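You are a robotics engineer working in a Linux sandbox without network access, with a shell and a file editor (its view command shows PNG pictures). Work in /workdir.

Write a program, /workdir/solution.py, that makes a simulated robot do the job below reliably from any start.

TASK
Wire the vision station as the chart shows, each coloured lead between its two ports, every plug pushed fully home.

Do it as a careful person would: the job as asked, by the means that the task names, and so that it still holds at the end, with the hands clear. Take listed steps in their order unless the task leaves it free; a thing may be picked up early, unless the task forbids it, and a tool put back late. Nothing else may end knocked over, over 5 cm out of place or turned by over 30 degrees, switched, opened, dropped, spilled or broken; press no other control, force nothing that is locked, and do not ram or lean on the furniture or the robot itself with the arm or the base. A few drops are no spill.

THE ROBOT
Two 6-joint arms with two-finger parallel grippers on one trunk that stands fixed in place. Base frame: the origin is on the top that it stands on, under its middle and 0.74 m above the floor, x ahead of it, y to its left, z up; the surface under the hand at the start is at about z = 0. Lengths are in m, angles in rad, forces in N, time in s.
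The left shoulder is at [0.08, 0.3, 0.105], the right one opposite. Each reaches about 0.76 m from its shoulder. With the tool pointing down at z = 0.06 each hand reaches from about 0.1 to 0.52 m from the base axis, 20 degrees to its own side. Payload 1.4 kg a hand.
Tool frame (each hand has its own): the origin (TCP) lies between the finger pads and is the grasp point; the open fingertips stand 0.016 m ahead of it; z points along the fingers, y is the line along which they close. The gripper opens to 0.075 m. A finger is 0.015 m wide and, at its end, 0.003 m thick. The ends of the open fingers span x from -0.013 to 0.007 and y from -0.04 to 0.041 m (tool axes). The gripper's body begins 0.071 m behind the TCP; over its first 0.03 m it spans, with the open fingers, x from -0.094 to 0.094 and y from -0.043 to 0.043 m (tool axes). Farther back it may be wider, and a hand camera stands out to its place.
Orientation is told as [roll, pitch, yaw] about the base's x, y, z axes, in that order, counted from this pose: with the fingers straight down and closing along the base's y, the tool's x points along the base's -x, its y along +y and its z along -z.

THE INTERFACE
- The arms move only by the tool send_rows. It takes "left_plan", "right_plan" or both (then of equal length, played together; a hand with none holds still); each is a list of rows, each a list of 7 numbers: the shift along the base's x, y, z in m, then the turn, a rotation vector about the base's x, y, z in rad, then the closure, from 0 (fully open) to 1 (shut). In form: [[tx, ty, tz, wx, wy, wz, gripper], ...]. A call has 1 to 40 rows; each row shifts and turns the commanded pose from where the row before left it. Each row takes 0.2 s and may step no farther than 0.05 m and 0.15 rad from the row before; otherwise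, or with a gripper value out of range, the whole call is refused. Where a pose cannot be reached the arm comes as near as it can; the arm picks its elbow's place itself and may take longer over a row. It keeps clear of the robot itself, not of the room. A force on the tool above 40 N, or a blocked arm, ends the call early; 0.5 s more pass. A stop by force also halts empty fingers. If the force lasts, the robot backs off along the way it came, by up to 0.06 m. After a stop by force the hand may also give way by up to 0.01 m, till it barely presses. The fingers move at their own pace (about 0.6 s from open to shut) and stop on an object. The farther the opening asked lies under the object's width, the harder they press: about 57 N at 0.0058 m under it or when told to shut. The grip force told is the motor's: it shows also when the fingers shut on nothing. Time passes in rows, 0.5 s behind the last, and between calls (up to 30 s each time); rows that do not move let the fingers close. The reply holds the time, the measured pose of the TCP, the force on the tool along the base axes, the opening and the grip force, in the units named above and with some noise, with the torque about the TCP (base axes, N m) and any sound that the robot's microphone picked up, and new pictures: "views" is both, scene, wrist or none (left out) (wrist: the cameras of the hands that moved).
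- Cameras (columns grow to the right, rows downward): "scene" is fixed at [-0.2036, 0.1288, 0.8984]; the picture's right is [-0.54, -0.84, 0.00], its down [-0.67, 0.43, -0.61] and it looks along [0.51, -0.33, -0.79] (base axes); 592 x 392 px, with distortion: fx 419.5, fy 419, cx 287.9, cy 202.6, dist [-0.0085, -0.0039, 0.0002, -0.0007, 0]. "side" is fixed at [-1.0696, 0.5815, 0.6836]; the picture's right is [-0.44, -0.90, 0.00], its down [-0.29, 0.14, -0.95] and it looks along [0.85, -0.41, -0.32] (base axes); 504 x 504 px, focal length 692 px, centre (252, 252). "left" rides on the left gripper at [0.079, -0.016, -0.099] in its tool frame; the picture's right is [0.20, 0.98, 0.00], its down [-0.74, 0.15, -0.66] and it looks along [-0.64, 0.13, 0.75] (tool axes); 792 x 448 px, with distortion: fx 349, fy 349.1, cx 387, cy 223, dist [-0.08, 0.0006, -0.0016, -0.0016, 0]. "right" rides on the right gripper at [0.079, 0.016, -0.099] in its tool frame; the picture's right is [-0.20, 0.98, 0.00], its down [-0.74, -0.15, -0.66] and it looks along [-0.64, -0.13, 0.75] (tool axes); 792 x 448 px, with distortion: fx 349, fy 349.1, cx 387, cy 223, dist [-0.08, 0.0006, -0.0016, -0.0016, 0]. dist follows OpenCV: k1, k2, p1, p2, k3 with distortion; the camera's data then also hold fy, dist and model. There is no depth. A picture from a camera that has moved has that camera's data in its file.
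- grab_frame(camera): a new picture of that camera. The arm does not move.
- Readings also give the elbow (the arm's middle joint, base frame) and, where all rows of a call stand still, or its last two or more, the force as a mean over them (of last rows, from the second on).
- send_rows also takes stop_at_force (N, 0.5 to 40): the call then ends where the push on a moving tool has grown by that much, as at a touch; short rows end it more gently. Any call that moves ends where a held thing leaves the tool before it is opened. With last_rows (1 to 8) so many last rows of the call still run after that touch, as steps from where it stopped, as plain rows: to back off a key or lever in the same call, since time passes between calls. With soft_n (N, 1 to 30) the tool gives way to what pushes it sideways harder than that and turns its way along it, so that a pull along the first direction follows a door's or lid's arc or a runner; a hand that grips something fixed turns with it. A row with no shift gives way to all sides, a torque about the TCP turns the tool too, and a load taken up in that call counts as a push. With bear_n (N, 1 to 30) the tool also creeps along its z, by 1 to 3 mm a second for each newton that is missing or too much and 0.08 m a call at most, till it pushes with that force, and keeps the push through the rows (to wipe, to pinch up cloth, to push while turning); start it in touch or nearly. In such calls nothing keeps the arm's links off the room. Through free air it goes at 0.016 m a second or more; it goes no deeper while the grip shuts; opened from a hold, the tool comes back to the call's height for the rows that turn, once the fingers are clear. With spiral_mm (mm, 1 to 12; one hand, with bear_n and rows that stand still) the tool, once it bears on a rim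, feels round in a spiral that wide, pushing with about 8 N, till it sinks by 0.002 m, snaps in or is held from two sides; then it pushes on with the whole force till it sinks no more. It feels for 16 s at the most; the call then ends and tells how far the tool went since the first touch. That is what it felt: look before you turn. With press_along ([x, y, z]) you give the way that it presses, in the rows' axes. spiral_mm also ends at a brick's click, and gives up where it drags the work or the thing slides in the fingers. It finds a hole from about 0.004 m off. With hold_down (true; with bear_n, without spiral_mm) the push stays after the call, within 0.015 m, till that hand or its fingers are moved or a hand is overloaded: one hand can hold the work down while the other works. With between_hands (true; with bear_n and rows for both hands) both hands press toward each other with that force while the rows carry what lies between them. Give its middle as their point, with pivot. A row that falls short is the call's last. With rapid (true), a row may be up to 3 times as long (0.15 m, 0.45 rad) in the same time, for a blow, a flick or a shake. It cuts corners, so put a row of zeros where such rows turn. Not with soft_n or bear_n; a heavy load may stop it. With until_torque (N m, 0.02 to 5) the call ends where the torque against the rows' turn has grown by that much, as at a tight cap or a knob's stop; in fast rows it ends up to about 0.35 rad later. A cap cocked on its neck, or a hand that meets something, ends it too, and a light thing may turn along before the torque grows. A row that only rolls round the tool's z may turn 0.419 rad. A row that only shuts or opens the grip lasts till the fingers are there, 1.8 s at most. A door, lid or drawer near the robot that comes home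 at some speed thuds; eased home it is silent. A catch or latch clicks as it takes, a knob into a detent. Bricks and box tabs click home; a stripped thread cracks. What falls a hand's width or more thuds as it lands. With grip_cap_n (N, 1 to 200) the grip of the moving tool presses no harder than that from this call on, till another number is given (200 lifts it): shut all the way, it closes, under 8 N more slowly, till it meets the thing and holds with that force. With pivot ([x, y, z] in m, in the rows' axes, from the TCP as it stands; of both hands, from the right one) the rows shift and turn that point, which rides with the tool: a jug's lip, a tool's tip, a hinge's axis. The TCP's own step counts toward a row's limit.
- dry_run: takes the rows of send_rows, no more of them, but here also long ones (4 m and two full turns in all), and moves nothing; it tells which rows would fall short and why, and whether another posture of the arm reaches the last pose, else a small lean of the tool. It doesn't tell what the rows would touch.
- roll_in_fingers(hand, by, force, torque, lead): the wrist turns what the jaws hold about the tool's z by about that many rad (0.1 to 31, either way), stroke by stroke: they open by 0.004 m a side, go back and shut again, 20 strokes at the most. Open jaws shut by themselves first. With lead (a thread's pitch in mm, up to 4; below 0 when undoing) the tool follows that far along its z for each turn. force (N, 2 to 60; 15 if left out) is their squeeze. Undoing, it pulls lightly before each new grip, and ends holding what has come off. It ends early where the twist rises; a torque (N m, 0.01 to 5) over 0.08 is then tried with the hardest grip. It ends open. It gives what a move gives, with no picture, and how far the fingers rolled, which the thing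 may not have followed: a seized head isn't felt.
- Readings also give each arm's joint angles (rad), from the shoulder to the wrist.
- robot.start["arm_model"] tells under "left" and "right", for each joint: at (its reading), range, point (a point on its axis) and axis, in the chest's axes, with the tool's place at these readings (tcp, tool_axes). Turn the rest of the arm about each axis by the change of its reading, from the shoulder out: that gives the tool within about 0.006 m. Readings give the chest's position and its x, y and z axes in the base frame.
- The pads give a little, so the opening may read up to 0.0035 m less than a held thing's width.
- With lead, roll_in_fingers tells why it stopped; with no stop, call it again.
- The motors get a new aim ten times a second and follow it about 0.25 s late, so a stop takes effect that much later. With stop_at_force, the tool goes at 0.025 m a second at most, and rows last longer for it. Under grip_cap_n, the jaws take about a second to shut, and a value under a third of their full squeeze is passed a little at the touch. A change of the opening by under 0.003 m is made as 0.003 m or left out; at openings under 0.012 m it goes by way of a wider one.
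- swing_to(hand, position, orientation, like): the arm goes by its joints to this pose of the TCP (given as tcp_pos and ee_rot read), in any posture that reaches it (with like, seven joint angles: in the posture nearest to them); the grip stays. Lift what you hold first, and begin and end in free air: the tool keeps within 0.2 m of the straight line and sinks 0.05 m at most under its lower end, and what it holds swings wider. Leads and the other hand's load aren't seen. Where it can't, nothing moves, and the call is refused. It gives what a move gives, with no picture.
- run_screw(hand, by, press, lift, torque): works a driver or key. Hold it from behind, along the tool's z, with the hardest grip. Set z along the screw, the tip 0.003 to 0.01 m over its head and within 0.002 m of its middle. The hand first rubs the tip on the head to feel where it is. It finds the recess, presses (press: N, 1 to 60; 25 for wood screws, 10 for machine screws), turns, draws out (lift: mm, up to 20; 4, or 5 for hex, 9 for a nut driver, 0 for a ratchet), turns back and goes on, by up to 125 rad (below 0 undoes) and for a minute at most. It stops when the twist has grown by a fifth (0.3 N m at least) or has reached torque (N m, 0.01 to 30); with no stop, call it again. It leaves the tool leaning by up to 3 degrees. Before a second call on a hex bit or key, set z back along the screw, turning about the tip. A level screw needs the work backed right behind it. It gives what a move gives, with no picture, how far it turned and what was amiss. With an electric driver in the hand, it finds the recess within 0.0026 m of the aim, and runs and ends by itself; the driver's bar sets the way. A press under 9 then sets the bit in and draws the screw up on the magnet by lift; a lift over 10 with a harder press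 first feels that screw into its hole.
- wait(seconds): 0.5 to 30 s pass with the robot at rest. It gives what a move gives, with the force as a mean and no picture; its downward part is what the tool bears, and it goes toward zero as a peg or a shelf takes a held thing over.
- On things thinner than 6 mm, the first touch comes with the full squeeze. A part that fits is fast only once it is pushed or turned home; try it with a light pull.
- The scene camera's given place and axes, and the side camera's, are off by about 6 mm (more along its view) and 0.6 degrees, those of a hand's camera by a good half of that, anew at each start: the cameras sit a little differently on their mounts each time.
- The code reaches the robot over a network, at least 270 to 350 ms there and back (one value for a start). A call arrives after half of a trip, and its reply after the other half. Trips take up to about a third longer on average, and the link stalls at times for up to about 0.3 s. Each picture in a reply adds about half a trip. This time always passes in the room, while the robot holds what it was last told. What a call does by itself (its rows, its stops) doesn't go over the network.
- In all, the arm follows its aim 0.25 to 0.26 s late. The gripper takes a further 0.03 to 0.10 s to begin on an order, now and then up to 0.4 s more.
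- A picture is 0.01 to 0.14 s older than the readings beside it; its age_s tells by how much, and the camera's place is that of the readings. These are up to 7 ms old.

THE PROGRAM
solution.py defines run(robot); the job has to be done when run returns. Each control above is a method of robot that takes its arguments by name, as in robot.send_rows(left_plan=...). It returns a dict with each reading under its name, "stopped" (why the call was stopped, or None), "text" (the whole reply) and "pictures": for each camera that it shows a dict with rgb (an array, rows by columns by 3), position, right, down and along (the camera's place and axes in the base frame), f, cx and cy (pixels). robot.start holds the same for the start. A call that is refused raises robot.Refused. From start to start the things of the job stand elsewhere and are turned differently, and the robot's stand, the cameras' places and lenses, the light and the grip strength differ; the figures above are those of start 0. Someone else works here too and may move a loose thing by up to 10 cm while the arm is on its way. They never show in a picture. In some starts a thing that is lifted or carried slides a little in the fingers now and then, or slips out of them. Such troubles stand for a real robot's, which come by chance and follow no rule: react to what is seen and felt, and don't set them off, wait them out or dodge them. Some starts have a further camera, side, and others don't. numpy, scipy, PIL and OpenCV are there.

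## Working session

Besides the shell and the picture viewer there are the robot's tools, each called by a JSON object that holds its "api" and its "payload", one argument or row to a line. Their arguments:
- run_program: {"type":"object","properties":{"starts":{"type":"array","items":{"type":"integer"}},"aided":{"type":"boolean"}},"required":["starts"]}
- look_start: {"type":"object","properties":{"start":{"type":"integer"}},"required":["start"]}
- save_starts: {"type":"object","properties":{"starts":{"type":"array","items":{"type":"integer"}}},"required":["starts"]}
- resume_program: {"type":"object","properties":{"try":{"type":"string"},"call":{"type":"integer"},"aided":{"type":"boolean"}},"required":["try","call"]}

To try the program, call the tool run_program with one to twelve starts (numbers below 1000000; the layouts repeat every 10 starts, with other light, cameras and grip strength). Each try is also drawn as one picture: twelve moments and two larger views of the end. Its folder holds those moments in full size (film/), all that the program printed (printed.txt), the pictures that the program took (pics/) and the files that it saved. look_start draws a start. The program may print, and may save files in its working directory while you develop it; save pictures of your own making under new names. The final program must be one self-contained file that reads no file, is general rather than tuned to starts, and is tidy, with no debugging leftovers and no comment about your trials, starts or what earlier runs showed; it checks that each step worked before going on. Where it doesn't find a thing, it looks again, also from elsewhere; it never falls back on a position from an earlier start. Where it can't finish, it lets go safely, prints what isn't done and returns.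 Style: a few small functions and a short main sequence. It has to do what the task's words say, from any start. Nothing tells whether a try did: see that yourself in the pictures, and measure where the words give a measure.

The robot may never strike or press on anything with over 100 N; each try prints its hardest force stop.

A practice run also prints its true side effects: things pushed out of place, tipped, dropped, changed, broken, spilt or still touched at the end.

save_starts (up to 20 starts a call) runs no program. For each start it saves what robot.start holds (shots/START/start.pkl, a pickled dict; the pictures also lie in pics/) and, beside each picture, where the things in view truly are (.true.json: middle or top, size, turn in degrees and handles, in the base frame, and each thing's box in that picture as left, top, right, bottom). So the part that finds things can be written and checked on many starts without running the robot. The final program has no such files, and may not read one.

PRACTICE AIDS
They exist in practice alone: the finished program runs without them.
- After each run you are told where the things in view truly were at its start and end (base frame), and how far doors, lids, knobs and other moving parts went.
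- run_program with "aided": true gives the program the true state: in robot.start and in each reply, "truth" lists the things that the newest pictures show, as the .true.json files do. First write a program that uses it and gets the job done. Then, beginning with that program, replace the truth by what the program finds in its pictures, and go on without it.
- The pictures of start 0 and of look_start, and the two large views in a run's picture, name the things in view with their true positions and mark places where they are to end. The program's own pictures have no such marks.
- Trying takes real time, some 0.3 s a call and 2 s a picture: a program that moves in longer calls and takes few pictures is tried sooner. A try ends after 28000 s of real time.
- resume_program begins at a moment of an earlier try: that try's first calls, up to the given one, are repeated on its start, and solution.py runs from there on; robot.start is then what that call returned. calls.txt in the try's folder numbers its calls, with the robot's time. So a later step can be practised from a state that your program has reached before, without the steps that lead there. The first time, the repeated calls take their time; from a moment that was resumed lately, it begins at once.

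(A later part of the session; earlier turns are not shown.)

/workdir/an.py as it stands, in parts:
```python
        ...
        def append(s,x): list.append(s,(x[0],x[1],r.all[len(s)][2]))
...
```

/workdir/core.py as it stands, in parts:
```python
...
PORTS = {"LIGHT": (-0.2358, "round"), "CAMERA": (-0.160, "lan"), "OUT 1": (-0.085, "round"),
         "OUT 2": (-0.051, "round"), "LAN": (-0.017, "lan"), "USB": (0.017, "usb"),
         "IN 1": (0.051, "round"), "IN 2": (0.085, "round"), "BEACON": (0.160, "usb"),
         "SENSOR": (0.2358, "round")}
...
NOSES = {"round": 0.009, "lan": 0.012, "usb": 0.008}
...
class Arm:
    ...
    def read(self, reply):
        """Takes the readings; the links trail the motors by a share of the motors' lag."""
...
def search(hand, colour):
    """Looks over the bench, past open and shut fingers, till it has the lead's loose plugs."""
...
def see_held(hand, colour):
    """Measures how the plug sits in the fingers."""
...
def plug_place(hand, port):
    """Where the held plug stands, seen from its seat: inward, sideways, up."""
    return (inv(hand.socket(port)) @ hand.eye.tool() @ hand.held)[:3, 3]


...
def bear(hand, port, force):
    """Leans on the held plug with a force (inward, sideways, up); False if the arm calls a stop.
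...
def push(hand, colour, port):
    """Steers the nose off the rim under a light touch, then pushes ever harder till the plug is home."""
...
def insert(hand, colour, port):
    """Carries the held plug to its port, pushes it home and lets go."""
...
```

```bash
cd /workdir && sed -n 860,1305p core.py
```

```text
    guesses = [plug] + [T for T, _ in lying_plugs(view, colours)
                        if distance(T, plug) < 0.02 and T[:3, 0] @ plug[:3, 0] > 0.93]
    T, quality = best_fit(fit_plug(view, colours, guess, LYING) for guess in guesses)
    return levelled(T) if quality > 0.45 else None


def onto_cable(hand, colour, T):
    """The tool pose shifted onto the cable, as that is seen from just above it."""
    view = hand.eye.look()
    cable = cable_points(view, hand.bench(view) * colour_map(view, colour))
    gaps = np.linalg.norm(cable[:, :2] - T[:2, 3], axis=1)
    if gaps.min(initial=1) > 0.03:
        return T
    return pose(np.r_[cable[gaps < gaps.min() + 0.003, :2].mean(0) - T[:2, 3], 0]) @ T


def see_held(hand, colour):
    """Measures how the plug sits in the fingers."""
    view = hand.eye.look()
    if hand.arm.width < 0.012:
        raise Trouble("the plug slipped out")
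    tool = hand.eye.tool()
    guess = tool @ squared(hand.held)
    colours = np.maximum(hand.colours(view, colour), sheen(view, colour, guess))
    T, quality = fit_plug(view, colours, guess, HELD, held=True)
    if quality < 0.75:
        starts = itertools.product((-0.004, 0.004), [0], (-0.004, 0.004), [0], (-0.25, 0.25), [0])
        slid = best_fit(fit_plug(view, colours, guess, HELD, start=start, held=True) for start in starts)
        T, quality = slid if slid[1] > 0.85 else fit_plug(view, colours, guess, STEADY, held=True)
    if quality > 0.62:
        hand.held = inv(tool) @ T
    return quality > 0.62


def gap_at(hand, colour, port):
    """How far the plug is seen to stand out of its port: inf where that is empty, None if neither shows."""
    hand.arm.set_width(0.05)
    gaps = []
    for aside, yaw in ((0, 0), (-0.04, -0.8), (0.04, 0.8)):
        if hand.go(hand.before_station(PORTS[port][0] + aside, -0.055, 0.11, 0.35, yaw)):
            view = hand.eye.look()
            colours = hand.colours(view, colour)
            T, quality = best_fit(fit_plug(view, colours, hand.socket(port, gap), SEATED) for gap in (0, 0.006))
            if quality > 0.6:
                # The plug's distance is less sure than its bearing: follow that to the port's axis.
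                camera, front = apply(inv(hand.socket(port)), [view.T[:3, 3], T[:3, 3]])
                ray = front - camera
                gaps.append(ray[0] * (front[1:] @ ray[1:]) / (ray[1:] @ ray[1:]) - front[0])
            elif (hand.eye.sees_mouth(view, port)
                  or colours[covered(view, apply(hand.socket(port), PLUG))].mean() < 0.1):
                return np.inf
    return np.mean(gaps) if gaps else None


# ---------------------------------------------------------------- handling

SHUT, NARROW, OPENING = 0.002, 0.026, 0.032
HOVER, STANDOFF = 0.055, 0.005
TILT, TURNS = 0.65, (0, 0.3, -0.3, 0.45, -0.45)


def grasp(tilt, back=0.022, turn=0.0):
    """Tool pose in the plug's frame; without a turn the hand leans back over the cable."""
    return hand_pose((-back, 0, 0.01), turn, tilt)


def room_to_pick(hand, T):
    return min(hand.room_at(T, OPENING), hand.room_at(raised(T, HOVER), OPENING))


def room_to_insert(hand, port, hold):
    gaps = 0, NOSES[PORTS[port][1]] + STANDOFF
    return min(hand.room_at(hand.socket(port, gap) @ hold, 0.022) for gap in gaps)


def grips_for(hand, port):
    """Cost, tilt and place of the grasps with which a plug can be pushed into the port."""
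    for tilt, back in itertools.product(np.arange(0.35, 0.81, 0.05), (0.022, 0.026)):
        room = room_to_insert(hand, port, grasp(tilt, back))
        if room > 0.0015:
            yield 0.1 * abs(tilt - TILT) + 3 * back + 15 * max(0.007 - room, 0), tilt, back


def choose_roll(hand, port):
    """Rolls the seat of a round plug where the hand has more room so."""
    costs = {}
    for hand.rolls[port] in (0, 0.25, -0.25):
        costs[hand.rolls[port]] = min(grips_for(hand, port), default=[1])[0] + 0.05 * abs(hand.rolls[port])
    hand.rolls[port] = min(costs, key=costs.get)


def tries_at(hand, T):
    return sum(distance(T, other) < 0.025 for other in hand.tried)


def part_cables(hand, target, width=OPENING):
    """Lowers the shut fingers to just over the target and opens them, which pushes hanging cables aside."""
    hand.settle(raised(target, 0.022))
    hand.arm.set_width(width, rows=3)


def close_on(hand, target, thinnest=0.013, thickest=0.0185):
    hand.move(raised(target, 0.01), 0.005)
    hand.move(target, 0.004, free=False)
    if hand.eye.tool()[2, 3] > target[2, 3] + 0.011:
        raise Trouble("something is in the way")
    hand.arm.set_width(0, rows=5)
    if not thinnest < hand.arm.width < thickest:
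        raise Trouble("the fingers did not close on it")


def release(hand, width=OPENING):
    hand.arm.set_width(width, rows=3)
    hand.held = None
    hand.move(raised(hand.eye.tool(), HOVER))


def draw_back(hand):
    """Draws a plug that was just taken from under a cable which its nose may hook."""
    T = hand.eye.tool()
    drawn = raised(pose(-0.028 * (T @ hand.held)[:3, 0]) @ T, 0.014)
    if room_to_pick(hand, drawn) > 0.006:
        with contextlib.suppress(Trouble):
            hand.move(drawn, free=False)


def pick(hand, colour, plug, hold):
    """From above the plug: finds it again, takes it and lifts it."""
    hand.tried.append(plug @ hold)
    plug = find_again(hand, colour, plug)
    if plug is None:
        raise Trouble("the plug is no longer where it was")
    part_cables(hand, plug @ hold)
    closer = find_again(hand, colour, plug)
    hand.tried[-1] = target = (plug if closer is None else closer) @ hold
    close_on(hand, target)
    hand.held = squared(inv(hold))
    hand.lying[colour] = []
    if tries_at(hand, target) == 2:
        draw_back(hand)
    hand.move(raised(hand.eye.tool(), target[2, 3] + HOVER - hand.eye.tool()[2, 3]))


def lay_down(hand, T):
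    if hand.go(raised(T, HOVER)):
        hand.move(raised(T, 0.002), free=False)
    release(hand)


def plug_place(hand, port):
    """Where the held plug stands, seen from its seat: inward, sideways, up."""
    return (inv(hand.socket(port)) @ hand.eye.tool() @ hand.held)[:3, 3]


def aim(hand, colour, port):
    """Brings the nose up against the port's mouth."""
    nose = NOSES[PORTS[port][1]]
    for gap in (STANDOFF, 0.004, 0.003):
        if hand.room_at(hand.socket(port) @ inv(hand.held), 0.022) < -0.001:
            raise Trouble("the plug has slid in the fingers")
        hand.move(hand.socket(port, nose + gap) @ inv(hand.held), 0.005)
        see_held(hand, colour)
        if gap < STANDOFF and np.hypot(*plug_place(hand, port)[1:]) < 0.001:
            break
    hand.move(hand.socket(port, nose - 0.003) @ inv(hand.held), 0.003, free=False)


def bear(hand, port, force):
    """Leans on the held plug with a force (inward, sideways, up); False if the arm calls a stop.

    A hard push is led a little downward, which spares the soft wrist.
    """
    force = force - (0, 0, max(force[0] - 21, 0))
    target = hand.socket(port, -plug_place(hand, port)[0] - 0.0005 * min(force[0], 4))
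    q = hand.as_read(hand.arm.ik(target @ inv(hand.held), hand.arm.q)[0])
    with contextlib.suppress(Trouble):
        hand.arm.lean(q, apply(target, (0.008, 0, 0)), target[:3, :3] @ force)
        return True
    return False


def push(hand, colour, port):
    """Steers the nose off the rim under a light touch, then pushes ever harder till the plug is home."""
    force, hand.arm.heard = np.array([2.0, 0, 0]), ""
    for _ in range(26):
        last = "snap" in hand.arm.heard or force[0] > 27 or hand.arm.force > 31
        if not bear(hand, port, force) or last:
            break
        see_held(hand, colour)
        depth, *miss = plug_place(hand, port)
        off = np.hypot(*np.divide(miss, (0.001, 0.0006)))
        entered = depth > 0.0025 - NOSES[PORTS[port][1]]
        if off < (5 if entered else 2.5 if np.hypot(*force[1:]) > 4 else 1):
            force = force * (1, 0.5, 0.5) + (3, 0, 0)
        elif off < 8:
            force = np.r_[min(force[0] + 1, 4), force[1:] - 0.7 * np.divide(miss, np.hypot(*miss))]
        else:
            break
    bear(hand, port, np.zeros(3))
    see_held(hand, colour)
    depth, *miss = plug_place(hand, port)
    return np.hypot(*miss) < 0.003 and depth > (-0.004 if last else -0.002)


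def insert(hand, colour, port):
    """Carries the held plug to its port, pushes it home and lets go."""
    seen = see_held(hand, colour)
    stage = hand.socket(port, 0.03) @ pose((0, 0, 0.03))
    for aside in (0, -0.05, 0.05):
        if hand.go(stage @ pose((0, aside, 0)) @ inv(hand.held)) and see_held(hand, colour):
            seen = True
            break
    if not seen:
        raise Trouble("the plug cannot be made out in the fingers")
    if distance(hand.eye.tool() @ hand.held, stage) > 0.02 and not hand.go(stage @ inv(hand.held)):
        raise Trouble("there is no way to the port")
    for _ in range(3):
        aim(hand, colour, port)
        if push(hand, colour, port):
            hand.seated.add(port)
            hand.assured[port] = int("snap" in hand.arm.heard)
            hand.tried.clear()
            return release(hand, NARROW)
    hand.move(hand.socket(port, NOSES[PORTS[port][1]] + STANDOFF) @ inv(hand.held))
    raise Trouble("the plug does not go in")


def press_again(hand, colour, port, gap):
    """Takes hold of a plug that stands out of its port and pushes it home."""
    hand.arm.set_width(SHUT)
    for _, tilt, back in sorted(grips_for(hand, port), key=lambda grip: grip[0] - 0.15 * grip[1])[:4]:
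        T = hand.socket(port, gap) @ grasp(tilt, back)
        if hand.go(raised(T, HOVER), T):
            hand.tried.clear()
            hand.eye.look()
            part_cables(hand, T, NARROW)
            hand.eye.look()
            close_on(hand, hand.socket(port, gap) @ grasp(tilt, back))
            hand.held = inv(grasp(tilt, back))
            see_held(hand, colour)
            push(hand, colour, port)
            return release(hand, NARROW)


# ---------------------------------------------------------------- the job

def port_for(plug, cable, ports):
    """Of the open ports, the one that leaves the lead untwisted."""
    cable_on_left = len(cable) and apply(inv(plug), cable)[:, 1].mean() > 0
    return ports[-1 if cable_on_left else 0]


def bunches_up(hand, plug, port, ports):
    """Whether the way to the port runs far toward the lead's other loose plug."""
    to_the_left = (inv(plug) @ hand.socket(port))[1, 3]
    return len(ports) == 2 and (to_the_left if port == ports[1] else -to_the_left) > 0.08


def under_loop(hand, colour, points):
    """Whether any of the points lies where this lead will hang, or on its last plug's way there."""
    to_station = inv(hand.eye.station())
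    x, y, _ = apply(to_station, points).T
    span = [PORTS[port][0] + margin for port in CHART[colour] for margin in (-0.03, 0.03)]
    if len(hand.open_ports(colour)) == 1:
        span += [(to_station @ T)[0, 3] for T, _ in hand.lying[colour]]
    return np.any((min(span) < x) & (x < max(span)) & (y > -0.16))


def hindrance(hand, colour, port):
    """How much filling this port would bar the way to the other leads' loose plugs, from 0 to 3."""
    others = hand.plugs_except(colour)
    x, y, _ = apply(inv(hand.eye.station()), others).T
    if np.any((np.abs(x - PORTS[port][0]) < 0.042) & (y > -0.07)):
        return 3
    return 3 - len(hand.open_ports(colour)) if under_loop(hand, colour, others) else 0


def connect(hand, colour, ends):
    """Plugs in one end, if any lies so that it can be taken straight to its port."""
    options = []
    for plug, port in ends:
        x, y, _ = apply(inv(hand.eye.station()), plug[:3, 3])
        for (cost, tilt, back), turn in itertools.product(grips_for(hand, port), TURNS):
            hold = grasp(tilt, back, turn)
            room, tries = room_to_pick(hand, plug @ hold), tries_at(hand, plug @ hold)
            cost += 15 * max(0.006 - room, 0) + 0.5 * turn ** 2 + 0.1 * tries + abs(x) / 2 - min(y, 0)
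            if room > 0.0015 and tries < 2:
                options.append((cost, plug, port, hold))
    for _, plug, port, hold in sorted(options, key=lambda option: option[0])[:10]:
        if hand.go(raised(plug @ hold, HOVER), plug @ hold):
            pick(hand, colour, plug, hold)
            insert(hand, colour, port)
            return True
    return False


def rests(hand, colour, plug, port):
    """Places before the lead's ports, best first, from which the plug can be taken straight to its port."""
    _, tilt, back = min(grips_for(hand, port), default=(0, TILT, 0.022))
    places = [hand.eye.station() @ pose((x, y, 0.009), (0, 0, np.pi / 2 + yaw))
              for x in np.linspace(*(PORTS[end][0] for end in CHART[colour]), 5)
              for y in (-0.04, -0.08, -0.12) for yaw in np.linspace(-1.5, 1.5, 7)]
    return sorted((T for T in places if distance(T, plug) > 0.04 and room_to_pick(hand, T @ grasp(tilt, back)) > 0.006),
                  key=lambda T: distance(T, plug) - 0.05 * T[:3, 0] @ (plug + hand.socket(port))[:3, 0]
                  + 0.15 * sum(under_loop(hand, other, T[:3, 3]) for other in CHART if not hand.open_ports(other)))


def bring_plug(hand, colour, ends):
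    """Moves a plug that lies awkwardly to a better place, with any grasp."""
    grasps = [grasp(tilt, 0.01 if turn > 3 else 0.022, turn)
              for turn in (*TURNS, np.pi) for tilt in (0.3, 0.6, 0.1, 0.9, -0.2)]
    for plug, port in ends:
        holds = [hold for hold in grasps if tries_at(hand, plug @ hold) < 3 and room_to_pick(hand, plug @ hold) > 0.003]
        places = rests(hand, colour, plug, port) if holds else []
        for hold in holds[:8]:
            square = inv(squared(inv(hold)))
            rest = next((T @ square for T in places if room_to_pick(hand, T @ square) > 0.006), None)
            if rest is not None and hand.go(raised(plug @ hold, HOVER), plug @ hold):
                pick(hand, colour, plug, hold)
                lay_down(hand, rest)
                return True
    return False


def tow_strokes(hand, colour, plugs, cable):
    """Tool poses that grip the cable and draw it a little toward the open bench before its ports."""
    outer = max((PORTS[port][0] for port in CHART[colour]), key=abs)
    goal = apply(hand.eye.station(), (0.8 * outer, -0.2, 0.003))
    fixed = [hand.socket(port) for port in CHART[colour] if port in hand.seated]
    for point in sorted(cable[::12], key=lambda point: np.linalg.norm(point - goal)):
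        around = cable[np.linalg.norm(cable - point, axis=1) < 0.012]
        if len(around) < 8 or any(distance(T @ pose(MIDDLE), pose(point)) < 0.045 for T in plugs):
            continue
        along = np.linalg.svd(around - around.mean(0))[2][0]
        stroke = pose(0.08 * (goal - point) / (np.linalg.norm(goal - point) + 1e-6))
        for turn, tilt in itertools.product(np.add.outer((0, 0.6, -0.6), (0, np.pi)).ravel(), (0.3, 0.6)):
            start = hand_pose((*around.mean(0)[:2], 0.013), np.arctan2(along[1], along[0]) + turn, tilt)
            slack = all(distance(stroke @ start, T) < max(0.15, distance(start, T) + 0.03) for T in fixed)
            if slack and not tries_at(hand, start) and all(room_to_pick(hand, T) > 0.006 for T in (start, stroke @ start)):
                yield start, stroke @ start
                break


def tow(hand, colour, plugs, cable):
    """Draws a lead whose plugs cannot be taken out into the open by its cable."""
    for start, end in itertools.islice(tow_strokes(hand, colour, plugs, cable), 12):
        if hand.go(raised(start, HOVER), raised(end, 0.012)):
            hand.tried.append(start)
            hand.lying[colour] = []
            start = onto_cable(hand, colour, start)
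            part_cables(hand, start)
            start = onto_cable(hand, colour, start)
            close_on(hand, start, 0.001, 0.008)
            for T in (start, end):
                hand.move(raised(T, 0.012))
            release(hand)
            return True
    return False


def advance(hand, colour, allowed):
    """Does the next thing for this lead that hinders the others no more than allowed; tells if there was any."""
    ports = hand.open_ports(colour)
    if all(hindrance(hand, colour, port) > allowed for port in ports):
        return False
    plugs, cable = search(hand, colour)
    ends = [(plug, port_for(plug, cable, ports)) for plug in plugs]
    leading = [(plug, port) for plug, port in ends if not bunches_up(hand, plug, port, ports)]
    ready = [(plug, port) for plug, port in leading if hindrance(hand, colour, port) <= allowed]
    if connect(hand, colour, ready) or bring_plug(hand, colour, ready):
        return True
    return len(ready) == len(leading) and (
        tow(hand, colour, plugs, cable) or connect(hand, colour, ends) or bring_plug(hand, colour, ends))


def check(hand, colour, port):
    """Tells whether the port's plug is seen to be home, and presses one that may not be.

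    The gap that passes for an error of the camera grows with a snap that was heard and with each press.
    """
    gap = gap_at(hand, colour, port)
    if gap is None:
        return port in hand.seated
    hand.seated.discard(port)
    home = gap < 0.0002 + 0.0004 * min(hand.assured[port], 2)
    if gap < NOSES[PORTS[port][1]]:
        if not home:
            hand.assured[port] += 1
            attempt(press_again, hand, colour, port, gap)
        hand.seated.add(port)
    return home


def attempt(step, hand, *arguments):
    """Runs a step; where that fails, lays a held plug back, frees the hand and returns None."""
    failures = Trouble, hand.arm.robot.Refused
    try:
        return step(hand, *arguments)
    except failures as trouble:
        print(f"{step.__name__} {' '.join(map(str, arguments[:1]))}: {trouble}")
    with contextlib.suppress(*failures):
        if hand.held is not None and hand.arm.width > 0.012 and hand.tried:
            hand.move(raised(hand.eye.tool(), 0.025))
            return lay_down(hand, hand.tried[-1])
    with contextlib.suppress(*failures):
        release(hand, max(NARROW, hand.arm.width))


def wire(hand):
    """Takes the least hindering step again and again, till no lead has one left."""
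    steps = dict.fromkeys(CHART, 0)
    while True:
        for allowed, colour in itertools.product(range(4), CHART):
            outcome = steps[colour] < 10 and attempt(advance, hand, colour, allowed)
            if outcome is None:
                for port in hand.open_ports(colour):
                    attempt(check, hand, colour, port)
            if outcome is not False:
                steps[colour] += 1
                break
        else:
            return


def park(hand):
    hand.arm.set_width(OPENING)
    hand.go(hand.before_station(0, -0.12, 0.15, 0.3))


def run(robot):
    hand = Hand(robot)
    undone = ends = sorted(((colour, port) for colour in CHART for port in CHART[colour]),
                           key=lambda end: PORTS[end[1]])
    if attempt(survey, hand):
        for _, port in ends:
            if PORTS[port][1] == "round":
                choose_roll(hand, port)
        for _ in range(4):
            if undone:
                wire(hand)
                undone = [end for end in ends if not attempt(check, hand, *end)]
        attempt(park, hand)
    for colour, port in undone:
        print(f"Not done: the {colour} lead is not home in {port}.")
    if not undone:
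        print("All four leads are plugged in.")
```

```bash
cd /workdir && ls runs | tail -30; cat summ.sh; cat tmp/stub.py; grep -n "SENSOR" runs/036_start52/log.txt | head -40
```

```text
031_start25
031_start26
031_start27
031_start28
031_start29
031_start36
033_start26
034_start26
035_start24
035_start29
035_start36
035_start40
035_start41
035_start42
035_start43
035_start45
035_start46
035_start47
036_start24
036_start29
036_start44
036_start46
036_start48
036_start49
036_start51
036_start52
036_start53
036_start56
036_start58
036_start59
#!/bin/bash
# compact log of runs
for d in "$@"; do echo "== $d"; grep -v ' \. ' $d/log.txt | grep -v "insert .* width 0.01[56]" | sed "s/'//g" | awk '/\] gap /{g=g" "$3($4~/^[12]$/?$4" "$5:" "$4)";";next} g{print "   gaps:"g;g=""} {print}' | uniq | cut -c1-125; done
import sys
sys.path.insert(0,'/workdir')
import rec, exp6
def run(robot):
    r=rec.Rec(robot)
    try: exp6.run(r)
    finally: r.save()
130:[458] search yellow ['IN 1', 'SENSOR'] (283 -60 7 y-28) (423 -135 13 y-28) 981 others 0 harm [0, 0]
146:[504] search yellow ['SENSOR'] (253 -112 9 y-45) 102 others 0 harm [0]
148:[514]  insert SENSOR width 0.0161
182:[584]   PUSH SENSOR False aimed (-10.3 -0.5 -1.6) end (-8.9 0.9 0.7) steps 27 light 22 Fmax 11 
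213:[645]   PUSH SENSOR False aimed (-7.8 2.2 0.7) end (-7.7 1.0 0.5) steps 27 light 22 Fmax 10 
244:[706]   PUSH SENSOR False aimed (-8.4 0.5 0.7) end (-7.8 1.0 0.6) steps 27 light 22 Fmax 8 
248:[716] gap SENSOR inf
249:[722] search yellow ['SENSOR'] (250 -113 10 y-39) 102 others 0 harm [0]
252:[733]  insert SENSOR width 0.0161
265:[762]   PUSH SENSOR True aimed (-9.8 -0.6 -0.2) end (-1.2 0.6 0.9) steps 7 light 2 Fmax 19 snap
276:[827] gap SENSOR -0.5
```

```bash
cd /workdir && sed -n 146,215p runs/036_start52/log.txt | cut -c1-170; grep -n "PUSH SENSOR" runs/036_start24/log.txt
```

```text
[504] search yellow ['SENSOR'] (253 -112 9 y-45) 102 others 0 harm [0]
[506]  pick (253 -112 9 y-45) tilt 0.65 back 22 turn -0.0
[514]  insert SENSOR width 0.0161
[515]   . held True (-0.4 0.9 -0.1 0.5 0.2 0.5) seen 7
[518]   . held False (-0.4 0.9 -0.1 0.5 0.2 0.5) seen 9
[521]   . held True (-1.7 1.0 0.2 0.7 1.2 0.0) seen 10
[525]   . held False (-1.7 1.0 0.2 0.7 1.2 0.0) seen 7
[527]   . held True (-1.8 1.0 0.3 1.1 1.2 -0.2) seen 7
[529]   . held False (-1.8 1.0 0.3 1.1 1.2 -0.2) seen 7
[532]     . cmd (2.0 0.0 0.0) F (-2.0 -3.1 1.7) at (-10.2 -0.5 -1.2 0.3 0.4 -0.2) UNSEEN 7 
[534]     . cmd (3.0 0.3 0.6) F (-5.4 1.3 0.3) at (-10.3 -0.6 -1.3 0.2 0.2 -0.0) UNSEEN 7 
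[536]     . cmd (4.0 0.6 1.3) F (-6.5 -0.3 0.1) at (-10.1 -0.5 -1.5 -0.0 0.2 -0.0)  7 
[538]     . cmd (4.0 0.8 1.9) F (-5.7 3.8 -3.4) at (-8.4 0.9 -0.2 0.1 -0.3 0.9)  7 
[540]     . cmd (7.0 0.4 1.0) F (-5.9 -2.0 0.3) at (-6.7 1.1 0.6 -0.2 -0.7 1.0)  7 
[542]     . cmd (4.0 -0.2 0.6) F (-3.3 -0.4 0.8) at (-7.0 1.2 0.7 -0.3 -0.6 0.6)  7 
[544]     . cmd (4.0 -0.8 0.3) F (-2.9 0.2 -0.6) at (-6.8 1.0 0.6 0.7 -0.4 -0.1)  7 
[546]     . cmd (4.0 -1.4 -0.1) F (-5.7 3.8 -2.0) at (-6.5 1.1 0.6 0.5 -0.3 0.4)  7 
[548]     . cmd (4.0 -2.0 -0.4) F (-5.4 3.9 0.9) at (-6.9 0.6 0.6 0.5 -0.4 -0.9)  7 
[550]     . cmd (4.0 -2.5 -0.9) F (-5.9 4.2 0.7) at (-6.9 0.8 0.6 0.3 -0.3 -0.2)  7 
[552]     . cmd (4.0 -3.1 -1.3) F (-6.7 8.3 -0.9) at (-8.6 1.3 0.9 0.5 1.4 -0.2)  7 
[554]     . cmd (4.0 -3.7 -1.7) F (-4.7 3.3 2.4) at (-9.2 0.9 0.8 1.1 0.6 -0.6)  7 
[556]     . cmd (7.0 -1.8 -0.9) F (-9.0 3.2 2.3) at (-8.6 1.0 0.7 0.4 -0.1 -0.1)  7 
[558]     . cmd (4.0 -2.4 -1.2) F (-3.4 2.7 1.5) at (-8.6 1.3 0.7 0.2 -0.0 0.7)  7 
[560]     . cmd (4.0 -3.1 -1.5) F (-2.7 -0.3 2.3) at (-8.6 1.2 0.7 0.8 -0.1 0.2)  7 
[562]     . cmd (4.0 -3.7 -1.9) F (-4.9 3.3 2.6) at (-8.1 1.1 0.6 0.6 -0.0 -0.3)  7 
[564]     . cmd (7.0 -1.8 -0.9) F (-7.8 -0.4 3.5) at (-8.0 1.5 0.5 0.1 -0.1 0.8)  7 
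[566]     . cmd (4.0 -2.5 -1.2) F (-1.2 -1.8 1.9) at (-8.5 1.5 0.7 0.2 -0.0 0.1)  7 
[568]     . cmd (4.0 -3.1 -1.5) F (-5.9 5.2 1.1) at (-8.3 1.5 0.6 0.8 -0.1 0.1)  7 
[570]     . cmd (4.0 -3.8 -1.8) F (-5.2 2.1 2.0) at (-7.5 1.2 0.5 0.7 -0.7 0.1)  7 
[572]     . cmd (7.0 -1.9 -0.9) F (-11.0 5.7 1.6) at (-7.6 1.6 0.6 0.9 0.0 0.2)  7 
[574]     . cmd (4.0 -2.5 -1.1) F (-0.9 -0.8 2.3) at (-8.4 1.5 0.7 0.5 0.0 0.1)  7 
[576]     . cmd (4.0 -3.2 -1.4) F (-6.2 5.0 0.7) at (-8.1 1.6 0.6 0.4 0.1 0.2)  7 
[578]     . cmd (4.0 -3.8 -1.7) F (-4.9 5.2 2.5) at (-8.3 1.1 0.7 1.3 0.1 -0.9)  7 
[580]     . cmd (7.0 -1.9 -0.8) F (-8.6 1.2 2.8) at (-7.8 1.4 0.7 0.3 -0.1 0.7)  7 
[582]     . cmd (4.0 -2.5 -1.1) F (-1.7 0.1 0.9) at (-8.3 1.1 0.8 0.5 -0.0 -0.4)  7 
[584]     . cmd (0.0 0.0 0.0) F (-0.1 -0.2 -0.1) at (-8.9 0.9 0.7 0.5 -0.0 -0.4) UNSEEN 7 
[584]   PUSH SENSOR False aimed (-10.3 -0.5 -1.6) end (-8.9 0.9 0.7) steps 27 light 22 Fmax 11 
[586]   . held True (-4.1 1.5 0.8 0.5 2.8 -0.3) seen 7
[588]   . held True (-4.1 1.6 0.8 1.0 2.8 -0.0) seen 7
[590]   . held True (-4.0 1.7 0.7 0.7 2.8 0.4) seen 7
[593]     . cmd (2.0 0.0 0.0) F (-3.5 1.6 0.4) at (-8.2 1.1 0.7 0.4 -0.0 -1.2)  7 
[595]     . cmd (3.0 -0.6 -0.4) F (-5.1 5.1 -1.1) at (-8.2 0.8 0.7 0.1 0.2 -0.5)  7 
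[597]     . cmd (4.0 -1.1 -0.9) F (-4.7 3.6 0.7) at (-8.7 1.0 0.8 -0.3 0.1 -0.1)  7 
[599]     . cmd (4.0 -1.6 -1.3) F (-3.7 3.6 0.6) at (-8.9 1.3 0.8 0.3 0.3 0.6)  7 
[601]     . cmd (4.0 -2.2 -1.7) F (-3.3 2.5 2.2) at (-8.9 1.4 0.8 -0.2 0.3 0.4)  7 
[603]     . cmd (4.0 -2.8 -2.0) F (-2.2 1.2 3.3) at (-9.0 1.4 0.8 0.1 0.2 0.3)  7 
[605]     . cmd (4.0 -3.5 -2.3) F (-3.6 3.0 2.3) at (-9.1 1.3 0.7 0.3 0.2 0.2)  7 
[607]     . cmd (7.0 -1.7 -1.2) F (-6.9 -0.2 3.5) at (-8.4 1.2 0.8 -0.0 -0.1 -0.2)  7 
[609]     . cmd (4.0 -2.3 -1.6) F (-3.7 4.8 -1.0) at (-8.2 1.5 0.7 0.2 0.2 0.5)  7 
[611]     . cmd (4.0 -2.9 -1.9) F (-4.7 2.5 4.1) at (-8.6 1.5 0.7 0.2 -0.0 0.1)  7 
[613]     . cmd (4.0 -3.6 -2.2) F (-4.2 3.4 3.0) at (-8.7 1.4 0.8 0.4 0.1 -0.2)  7 
[615]     . cmd (7.0 -1.8 -1.1) F (-8.1 4.0 0.8) at (-8.0 1.5 0.6 0.2 -0.2 0.0)  7 
[617]     . cmd (4.0 -2.4 -1.4) F (-3.2 5.5 0.0) at (-8.4 1.2 0.7 -0.1 -0.0 -0.6)  7 
[619]     . cmd (4.0 -3.0 -1.7) F (-2.1 3.4 0.8) at (-8.7 1.2 0.7 0.7 0.1 0.1)  7 
[621]     . cmd (4.0 -3.6 -2.1) F (-2.8 3.7 4.4) at (-8.8 1.3 0.7 0.1 -0.0 0.1)  7 
[623]     . cmd (7.0 -1.8 -1.0) F (-7.0 0.2 2.0) at (-8.1 1.4 0.7 -0.2 -0.1 0.2)  7 
[625]     . cmd (4.0 -2.4 -1.4) F (-3.2 4.9 -1.7) at (-8.4 1.1 0.7 0.3 -0.1 -0.3)  7 
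[627]     . cmd (4.0 -3.0 -1.8) F (-3.4 5.2 0.6) at (-8.1 1.0 0.7 -0.1 -0.1 -0.4)  7 
[629]     . cmd (4.0 -3.6 -2.2) F (-4.9 6.9 0.0) at (-8.5 1.1 0.7 0.3 -0.1 0.1)  7 
[631]     . cmd (7.0 -1.8 -1.1) F (-6.2 -0.1 2.5) at (-7.8 1.3 0.7 0.1 -0.1 0.3)  7 
[633]     . cmd (4.0 -2.4 -1.4) F (-3.5 4.6 1.2) at (-8.1 1.3 0.7 0.3 -0.2 0.3)  7 
[635]     . cmd (4.0 -3.0 -1.8) F (-5.6 6.9 1.0) at (-8.1 1.2 0.7 0.3 -0.1 0.2)  7 
[637]     . cmd (4.0 -3.6 -2.1) F (-3.8 5.4 1.4) at (-8.1 0.9 0.7 0.2 -0.0 -0.6)  7 
[639]     . cmd (7.0 -1.8 -1.1) F (-9.8 4.5 0.8) at (-8.1 1.3 0.8 0.2 0.1 0.3)  7 
[641]     . cmd (4.0 -2.4 -1.4) F (-0.6 -0.7 3.2) at (-8.5 1.1 0.8 -0.0 0.1 -0.1)  7 
[643]     . cmd (4.0 -3.0 -1.8) F (-4.9 5.0 1.6) at (-8.4 1.3 0.7 0.4 0.2 0.4)  7 
[645]     . cmd (0.0 0.0 0.0) F (2.5 -1.1 1.3) at (-7.7 1.0 0.5 0.5 -0.7 0.2)  7 
[645]   PUSH SENSOR False aimed (-7.8 2.2 0.7) end (-7.7 1.0 0.5) steps 27 light 22 Fmax 10 
[647]   . held True (-3.1 1.4 0.6 1.0 2.1 0.0) seen 7
[649]   . held True (-3.2 1.5 0.7 0.7 2.0 0.2) seen 7
152:[422]   PUSH SENSOR False aimed (-12.4 1.0 -1.7) end (-9.4 1.0 -0.2) steps 27 light 22 Fmax 9 
183:[483]   PUSH SENSOR False aimed (-11.7 2.2 0.4) end (-10.9 1.1 -0.2) steps 27 light 20 Fmax 7 
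214:[544]   PUSH SENSOR False aimed (-10.1 2.5 -0.2) end (-10.4 1.0 -0.2) steps 27 light 22 Fmax 5 
245:[622]   PUSH SENSOR True aimed (-11.0 -0.3 -0.0) end (-1.5 1.3 -0.1) steps 17 light 8 Fmax 28 
```

```bash
cd /workdir && cat exp6.py
```

```text
"""dev: core.run with logging"""
import core, functools, time, rec, pickle, shutil
from core import *
from an import six
def stp(hand,T):
    S=inv(hand.eye.station())@T; return '(%.0f %.0f %.0f y%.0f)'%(*(S[:3,3]*1e3),np.degrees(np.arctan2(S[1,0],S[0,0]))-90)
def tilt(hold): return round(float(np.arctan2(abs(hold[0,2]),-hold[2,2])),2)
def f1(v): return '('+' '.join('%.1f'%x for x in v)+')'
R=None; SN={}
LOG=[]
def P(*a): LOG.append('[%d] '%len(R.log)+' '.join(map(str,a)))
core.print=lambda *a:(P('!!',*a),FINAL.append(' '.join(map(str,a))))
FINAL=[]
def wrap(obj,name,pre=None,post=None):
    f=getattr(obj,name,None)
    if f is None: return
    @functools.wraps(f)
    def g(*a,**k):
        if pre: pre(*a,**k)
        r=f(*a,**k)
        if post: post(r,*a,**k)
        return r
    setattr(obj,name,g)
def snap(h,*a,**k): SN[len(R.log)]=rec.freeze(h)
wrap(core,'search',pre=snap)
wrap(core,'check',pre=snap)
wrap(core,'search',post=lambda r,h,c:P('search',c,h.open_ports(c),*[stp(h,T) for T in r[0]],len(r[1]),'others',len(h.loose)//2,'harm',[int(core.hindrance(h,c,p)) for p in h.open_ports(c)]))
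wrap(core,'pick',pre=lambda h,c,p,hold:P(' pick',stp(h,p),'tilt',tilt(hold),'back %.0f turn %.1f'%(-hold[0,3]*1e3,np.arctan2(-hold[0,1],hold[1,1]))))
wrap(core,'insert',pre=lambda h,c,port:(snap(h),P(' insert',port,'width',h.arm.width)))
wrap(core,'choose_roll',post=lambda r,h,port:h.rolls[port] and P('roll',port,h.rolls[port]))
wrap(core,'gap_at',post=lambda r,h,c,port:P('gap',port,r if r is None else round(r*1e3,1)))
wrap(core,'close_on',pre=lambda h,T,*a:a and P('  cable grip',stp(h,T@DOWN)))
wrap(core,'lay_down',pre=lambda h,T:P('  lay down',stp(h,T@DOWN)))
ST=dict(port=None,force=None,n=0,max=0,steer=0)
def last_force(h,port):
    for n,k,r in R.log[::-1]:
        if r and 'right_wrist_force' in r: return np.array(r['right_wrist_force'])@h.socket(port)[:3,:3]
def postheld(r,h,*a):
    if ST['port'] and ST['force'] is not None:
        F=last_force(h,ST['port']); ST['max']=max(ST['max'],-F[0]); ST['n']+=1; ST['steer']+=ST['force'][0]<4.5
        P('    . cmd',f1(ST['force']),'F',f1(F),'at',f1(six(inv(h.socket(ST['port']))@h.eye.tool()@h.held)),'' if r else 'UNSEEN',h.eye.seen,h.arm.heard)
    else: P('  . held',r,f1(six(grasp(TILT)@h.held)),'seen',h.eye.seen)
wrap(core,'see_held',post=postheld)
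def prepush(h,c,port): ST.update(port=port,force=None,n=0,max=0,steer=0,aimed=plug_place(h,port)*1e3)
def postpush(r,h,c,port): ST['port']=None; P('  PUSH',port,r,'aimed',f1(ST['aimed']),'end',f1(plug_place(h,port)*1e3),'steps',ST['n'],'light',ST['steer'],'Fmax %.0f'%ST['max'],h.arm.heard)
wrap(core,'push',pre=prepush,post=postpush)
wrap(core,'bear',pre=lambda h,port,force:ST.update(force=force))
wrap(core,'onto_cable',post=lambda r,h,c,T:P('  onto cable',f1((r-T)[:2,3]*1e3)))
for n in ('bring_plug','tow','press_again','draw_back'): wrap(core,n,pre=lambda *a,n=n,**k:P(' >',n))
wrap(core,'attempt',post=lambda *a,**k:ST.update(port=None))
wrap(core.Arm,'read',pre=lambda a,reply:R and reply.get('heard','snap')!='snap' and P('  HEARD',reply['heard']))
wrap(core.Hand,'go',post=lambda r,h,goal,*a:r or P('  no route',stp(h,goal@DOWN)))
wrap(core.Arm,'can_follow',post=lambda r,arm,*a:r or P('  . dry run refuses',R.log[-1][2]['text'][28:130]))
def run(robot,main=None):
    global R; R=robot; t=time.process_time(); live=isinstance(robot,rec.Rec); LOG.clear(); FINAL.clear()
    if live: shutil.copy('/workdir/core.py','core_used.py')
    try: (main or core.run)(robot)
    finally:
        if live: pickle.dump(SN,open('snaps.pkl','wb')); open('log.txt','w').write('\n'.join(LOG)+'\n')
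    print(FINAL[-1:],'troubles',len(FINAL)-1,'cpu',round(time.process_time()-t))
```

```bash
cd /workdir && cat > tmp/pa.py <<'E'
import re,glob,sys,numpy as np
N={'CAMERA':12,'LAN':12,'USB':8,'BEACON':8}
tot=0
for d in sorted(sum((glob.glob('runs/%s_*'%a) for a in sys.argv[1:]),[])):
    steps=[]
    try: L=open(d+'/log.txt').read().split('\n')
    except: continue
    for l in L:
        m=re.search(r'cmd \((.*?)\) F \((.*?)\) at \((.*?)\)',l)
        if m: steps.append([np.array(g.split(),float) for g in m.groups()])
        m=re.search(r'PUSH (.*?) (True|False)',l)
        if m:
            tot+=1
            k=[i for i,s in enumerate(steps) if np.hypot(*s[0][1:])>4]
            if k or m.group(2)=='False':
                print(d[5:],l[:7],m.group(1),m.group(2),'n>4:',len(k),'first at',steps[k[0]][2][:3] if k else '','end',steps[-1][2][:3],len(steps))
            steps=[]
print(tot)
E
python3 tmp/pa.py 031 035 036
```

```text
031_start27 [220]   BEACON True n>4: 2 first at [-9.3 -0.1 -2.3] end [-0.6 -0.   0.1] 12
031_start36 [378]   OUT 2 False n>4: 0 first at  end [-2.3  0.2  0.4] 12
031_start36 [402]   OUT 2 False n>4: 0 first at  end [-2.4  0.1  0.4] 9
031_start36 [565]   LIGHT False n>4: 0 first at  end [-3.2  0.6  0.2] 11
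031_start36 [761]   LIGHT False n>4: 0 first at  end [-3.4  0.5  0.1] 11
031_start36 [812]   OUT 2 False n>4: 0 first at  end [-2.5  0.5 -0.5] 9
031_start36 [883]   BEACON False n>4: 0 first at  end [-3.6 -0.2 -3. ] 11
031_start36 [957]   CAMERA False n>4: 0 first at  end [-3.8  1.  -0.1] 11
031_start36 [1111]  CAMERA False n>4: 0 first at  end [-3.1  1.  -0.4] 11
035_start24 [213]   BEACON False n>4: 0 first at  end [-10.6   1.    4.4] 4
035_start24 [261]   BEACON False n>4: 0 first at  end [-8.5  0.4 -4.3] 2
035_start24 [284]   BEACON False n>4: 1 first at [-7.7  0.1  5.1] end [-8.8  0.2  5.3] 8
035_start29 [147]   BEACON False n>4: 1 first at [-7.5 -0.1 -0.5] end [-6.2  1.  -0.3] 21
035_start29 [195]   BEACON False n>4: 0 first at  end [-5.2 -0.9 -2.8] 20
035_start29 [229]   BEACON False n>4: 0 first at  end [-7.4 -0.1 -0.5] 13
035_start29 [275]   BEACON False n>4: 0 first at  end [-4.1 -0.7 -4.7] 4
035_start29 [454]   LAN False n>4: 0 first at  end [-12.6  -1.9   3.1] 5
035_start29 [467]   LAN False n>4: 0 first at  end [-11.8  -0.9   2.1] 4
035_start42 [450]   IN 1 True n>4: 2 first at [-7.7  0.6  0.8] end [ 0.3 -0.2  0.2] 19
035_start46 [220]   LAN False n>4: 0 first at  end [-1.9  0.2 -3.7] 13
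035_start46 [278]   LAN True n>4: 5 first at [-11.1   0.6  -3.2] end [-1.5 -1.3 -2.1] 25
036_start24 [422]   SENSOR False n>4: 5 first at [-10.    1.   -0.1] end [-9.4  1.  -0.2] 27
036_start24 [483]   SENSOR False n>4: 5 first at [-11.2   1.1  -0.2] end [-10.9   1.1  -0.2] 27
036_start24 [544]   SENSOR False n>4: 5 first at [-10.7   1.1  -0.2] end [-10.4   1.   -0.2] 27
036_start24 [622]   SENSOR True n>4: 1 first at [-7.5  1.2 -0.2] end [-1.5  1.3 -0.1] 17
036_start52 [584]   SENSOR False n>4: 4 first at [-9.2  0.9  0.8] end [-8.9  0.9  0.7] 27
036_start52 [645]   SENSOR False n>4: 5 first at [-9.1  1.3  0.7] end [-7.7  1.   0.5] 27
036_start52 [706]   SENSOR False n>4: 5 first at [-9.5  1.3  0.8] end [-7.8  1.   0.6] 27
036_start56 [387]   LIGHT False n>4: 0 first at  end [-8.2 -2.1 -8.4] 2
036_start56 [423]   LIGHT True n>4: 1 first at [-7.2 -0.4 -0.7] end [-0.2 -0.1  0.3] 14
280
```

```bash
cd /workdir && python3 - <<'E'
s=open('core.py').read()
old=s[s.index('def push(hand, colour, port):'):s.index('def insert(hand, colour, port):')]
new='''def push(hand, colour, port):
    """Steers the nose off the rim under a light touch, then pushes ever harder till the plug is home.

    A nose that does not yield to firm steering is in the mouth, though it may look a little off.
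    """
    force, unyielding, hand.arm.heard = np.array([2.0, 0, 0]), False, ""
    for _ in range(26):
        last = "snap" in hand.arm.heard or force[0] > 27 or hand.arm.force > 31
        if not bear(hand, port, force) or last:
            break
        see_held(hand, colour)
        depth, *miss = plug_place(hand, port)
        off = np.hypot(*np.divide(miss, (0.001, 0.0006)))
        entered = depth > 0.0025 - NOSES[PORTS[port][1]]
        unyielding = unyielding or np.hypot(*force[1:]) > 4
        if off < (5 if entered else 2.5 if unyielding else 1):
            force = force * (1, 0.5, 0.5) + (3, 0, 0)
        elif off < 8:
            force = np.r_[min(force[0] + 1, 4), force[1:] - 0.7 * np.divide(miss, np.hypot(*miss))]
        else:
            break
    bear(hand, port, np.zeros(3))
    see_held(hand, colour)
    depth, *miss = plug_place(hand, port)
    slack = 0.006 if "snap" in hand.arm.heard else 0.004 if last else 0.002
    return np.hypot(*miss) < 0.003 and depth > -slack


'''
s=s.replace(old,new)
open('core.py','w').write(s)
E
awk 'length>110{print FILENAME":"FNR": "length}' core.py | wc -l; awk 'length>100' core.py | wc -l; awk 'length>110{print FNR": "$0}' core.py; python3 -c "import pyflakes" ; python3 -c "import pycodestyle"
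```

```text
15
52
48:                      (0, 0.02, -0.062, 0.007), (-0.035, 0.018, -0.064, 0.008), (-0.091, 0.004, -0.074, 0.004)]])
642:     rows, columns = np.nonzero((thickness >= 1.9) & (thickness > cv2.dilate(thickness, np.ones((3, 3))) - 0.5))
735:         for lift, back in ((0.08, 0.2), (0.08, -0.06), (0.08, -0.09), (0.13, 0.2), (0.13, -0.08), (0.17, -0.1)):
741:             yield from ([first, goal], [second, goal], [first, second, goal], [first, middle, goal], [middle, goal])
768:         shown = (np.linalg.norm(ends[:, :2] - POSTS[3, :2], axis=1) < 0.7) & (ends[:, 0] > -0.15) & (ends[:, 1] > -0.7)
772:             near, far = np.sort((np.array([[[x0, y0, bottom]], [[x1, y1, top]]]) - origin) / (ends - origin), axis=0)
837:         new = [(T, quality - distance(T, view.T) / 2) for T, quality in lying_plugs(view, bench * colour_map(view, other))]
846:     hand.lying = {other: [(T, trust - 1) for T, trust in hand.lying[other] if other != colour] for other in CHART}
848:         if sum(trust > 0.5 for _, trust in hand.lying[colour]) < len(ports) and hand.go(hand.before_station(*lookout)):
902:             T, quality = best_fit(fit_plug(view, colours, hand.socket(port, gap), SEATED) for gap in (0, 0.006))
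1167:     return sorted((T for T in places if distance(T, plug) > 0.04 and room_to_pick(hand, T @ grasp(tilt, back)) > 0.006),
1169:                   + 0.15 * sum(under_loop(hand, other, T[:3, 3]) for other in CHART if not hand.open_ports(other)))
1177:         holds = [hold for hold in grasps if tries_at(hand, plug @ hold) < 3 and room_to_pick(hand, plug @ hold) > 0.003]
1203:             if slack and not tries_at(hand, start) and all(room_to_pick(hand, T) > 0.006 for T in (start, stroke @ start)):
1226:     """Does the next thing for this lead that hinders the others no more than allowed; tells if there was any."""Traceback (most recent call last):
  File "<string>", line 1, in <module>
    import pyflakes
ModuleNotFoundError: No module named 'pyflakes'
Traceback (most recent call last):
  File "<string>", line 1, in <module>
    import pycodestyle
ModuleNotFoundError: No module named 'pycodestyle'
```

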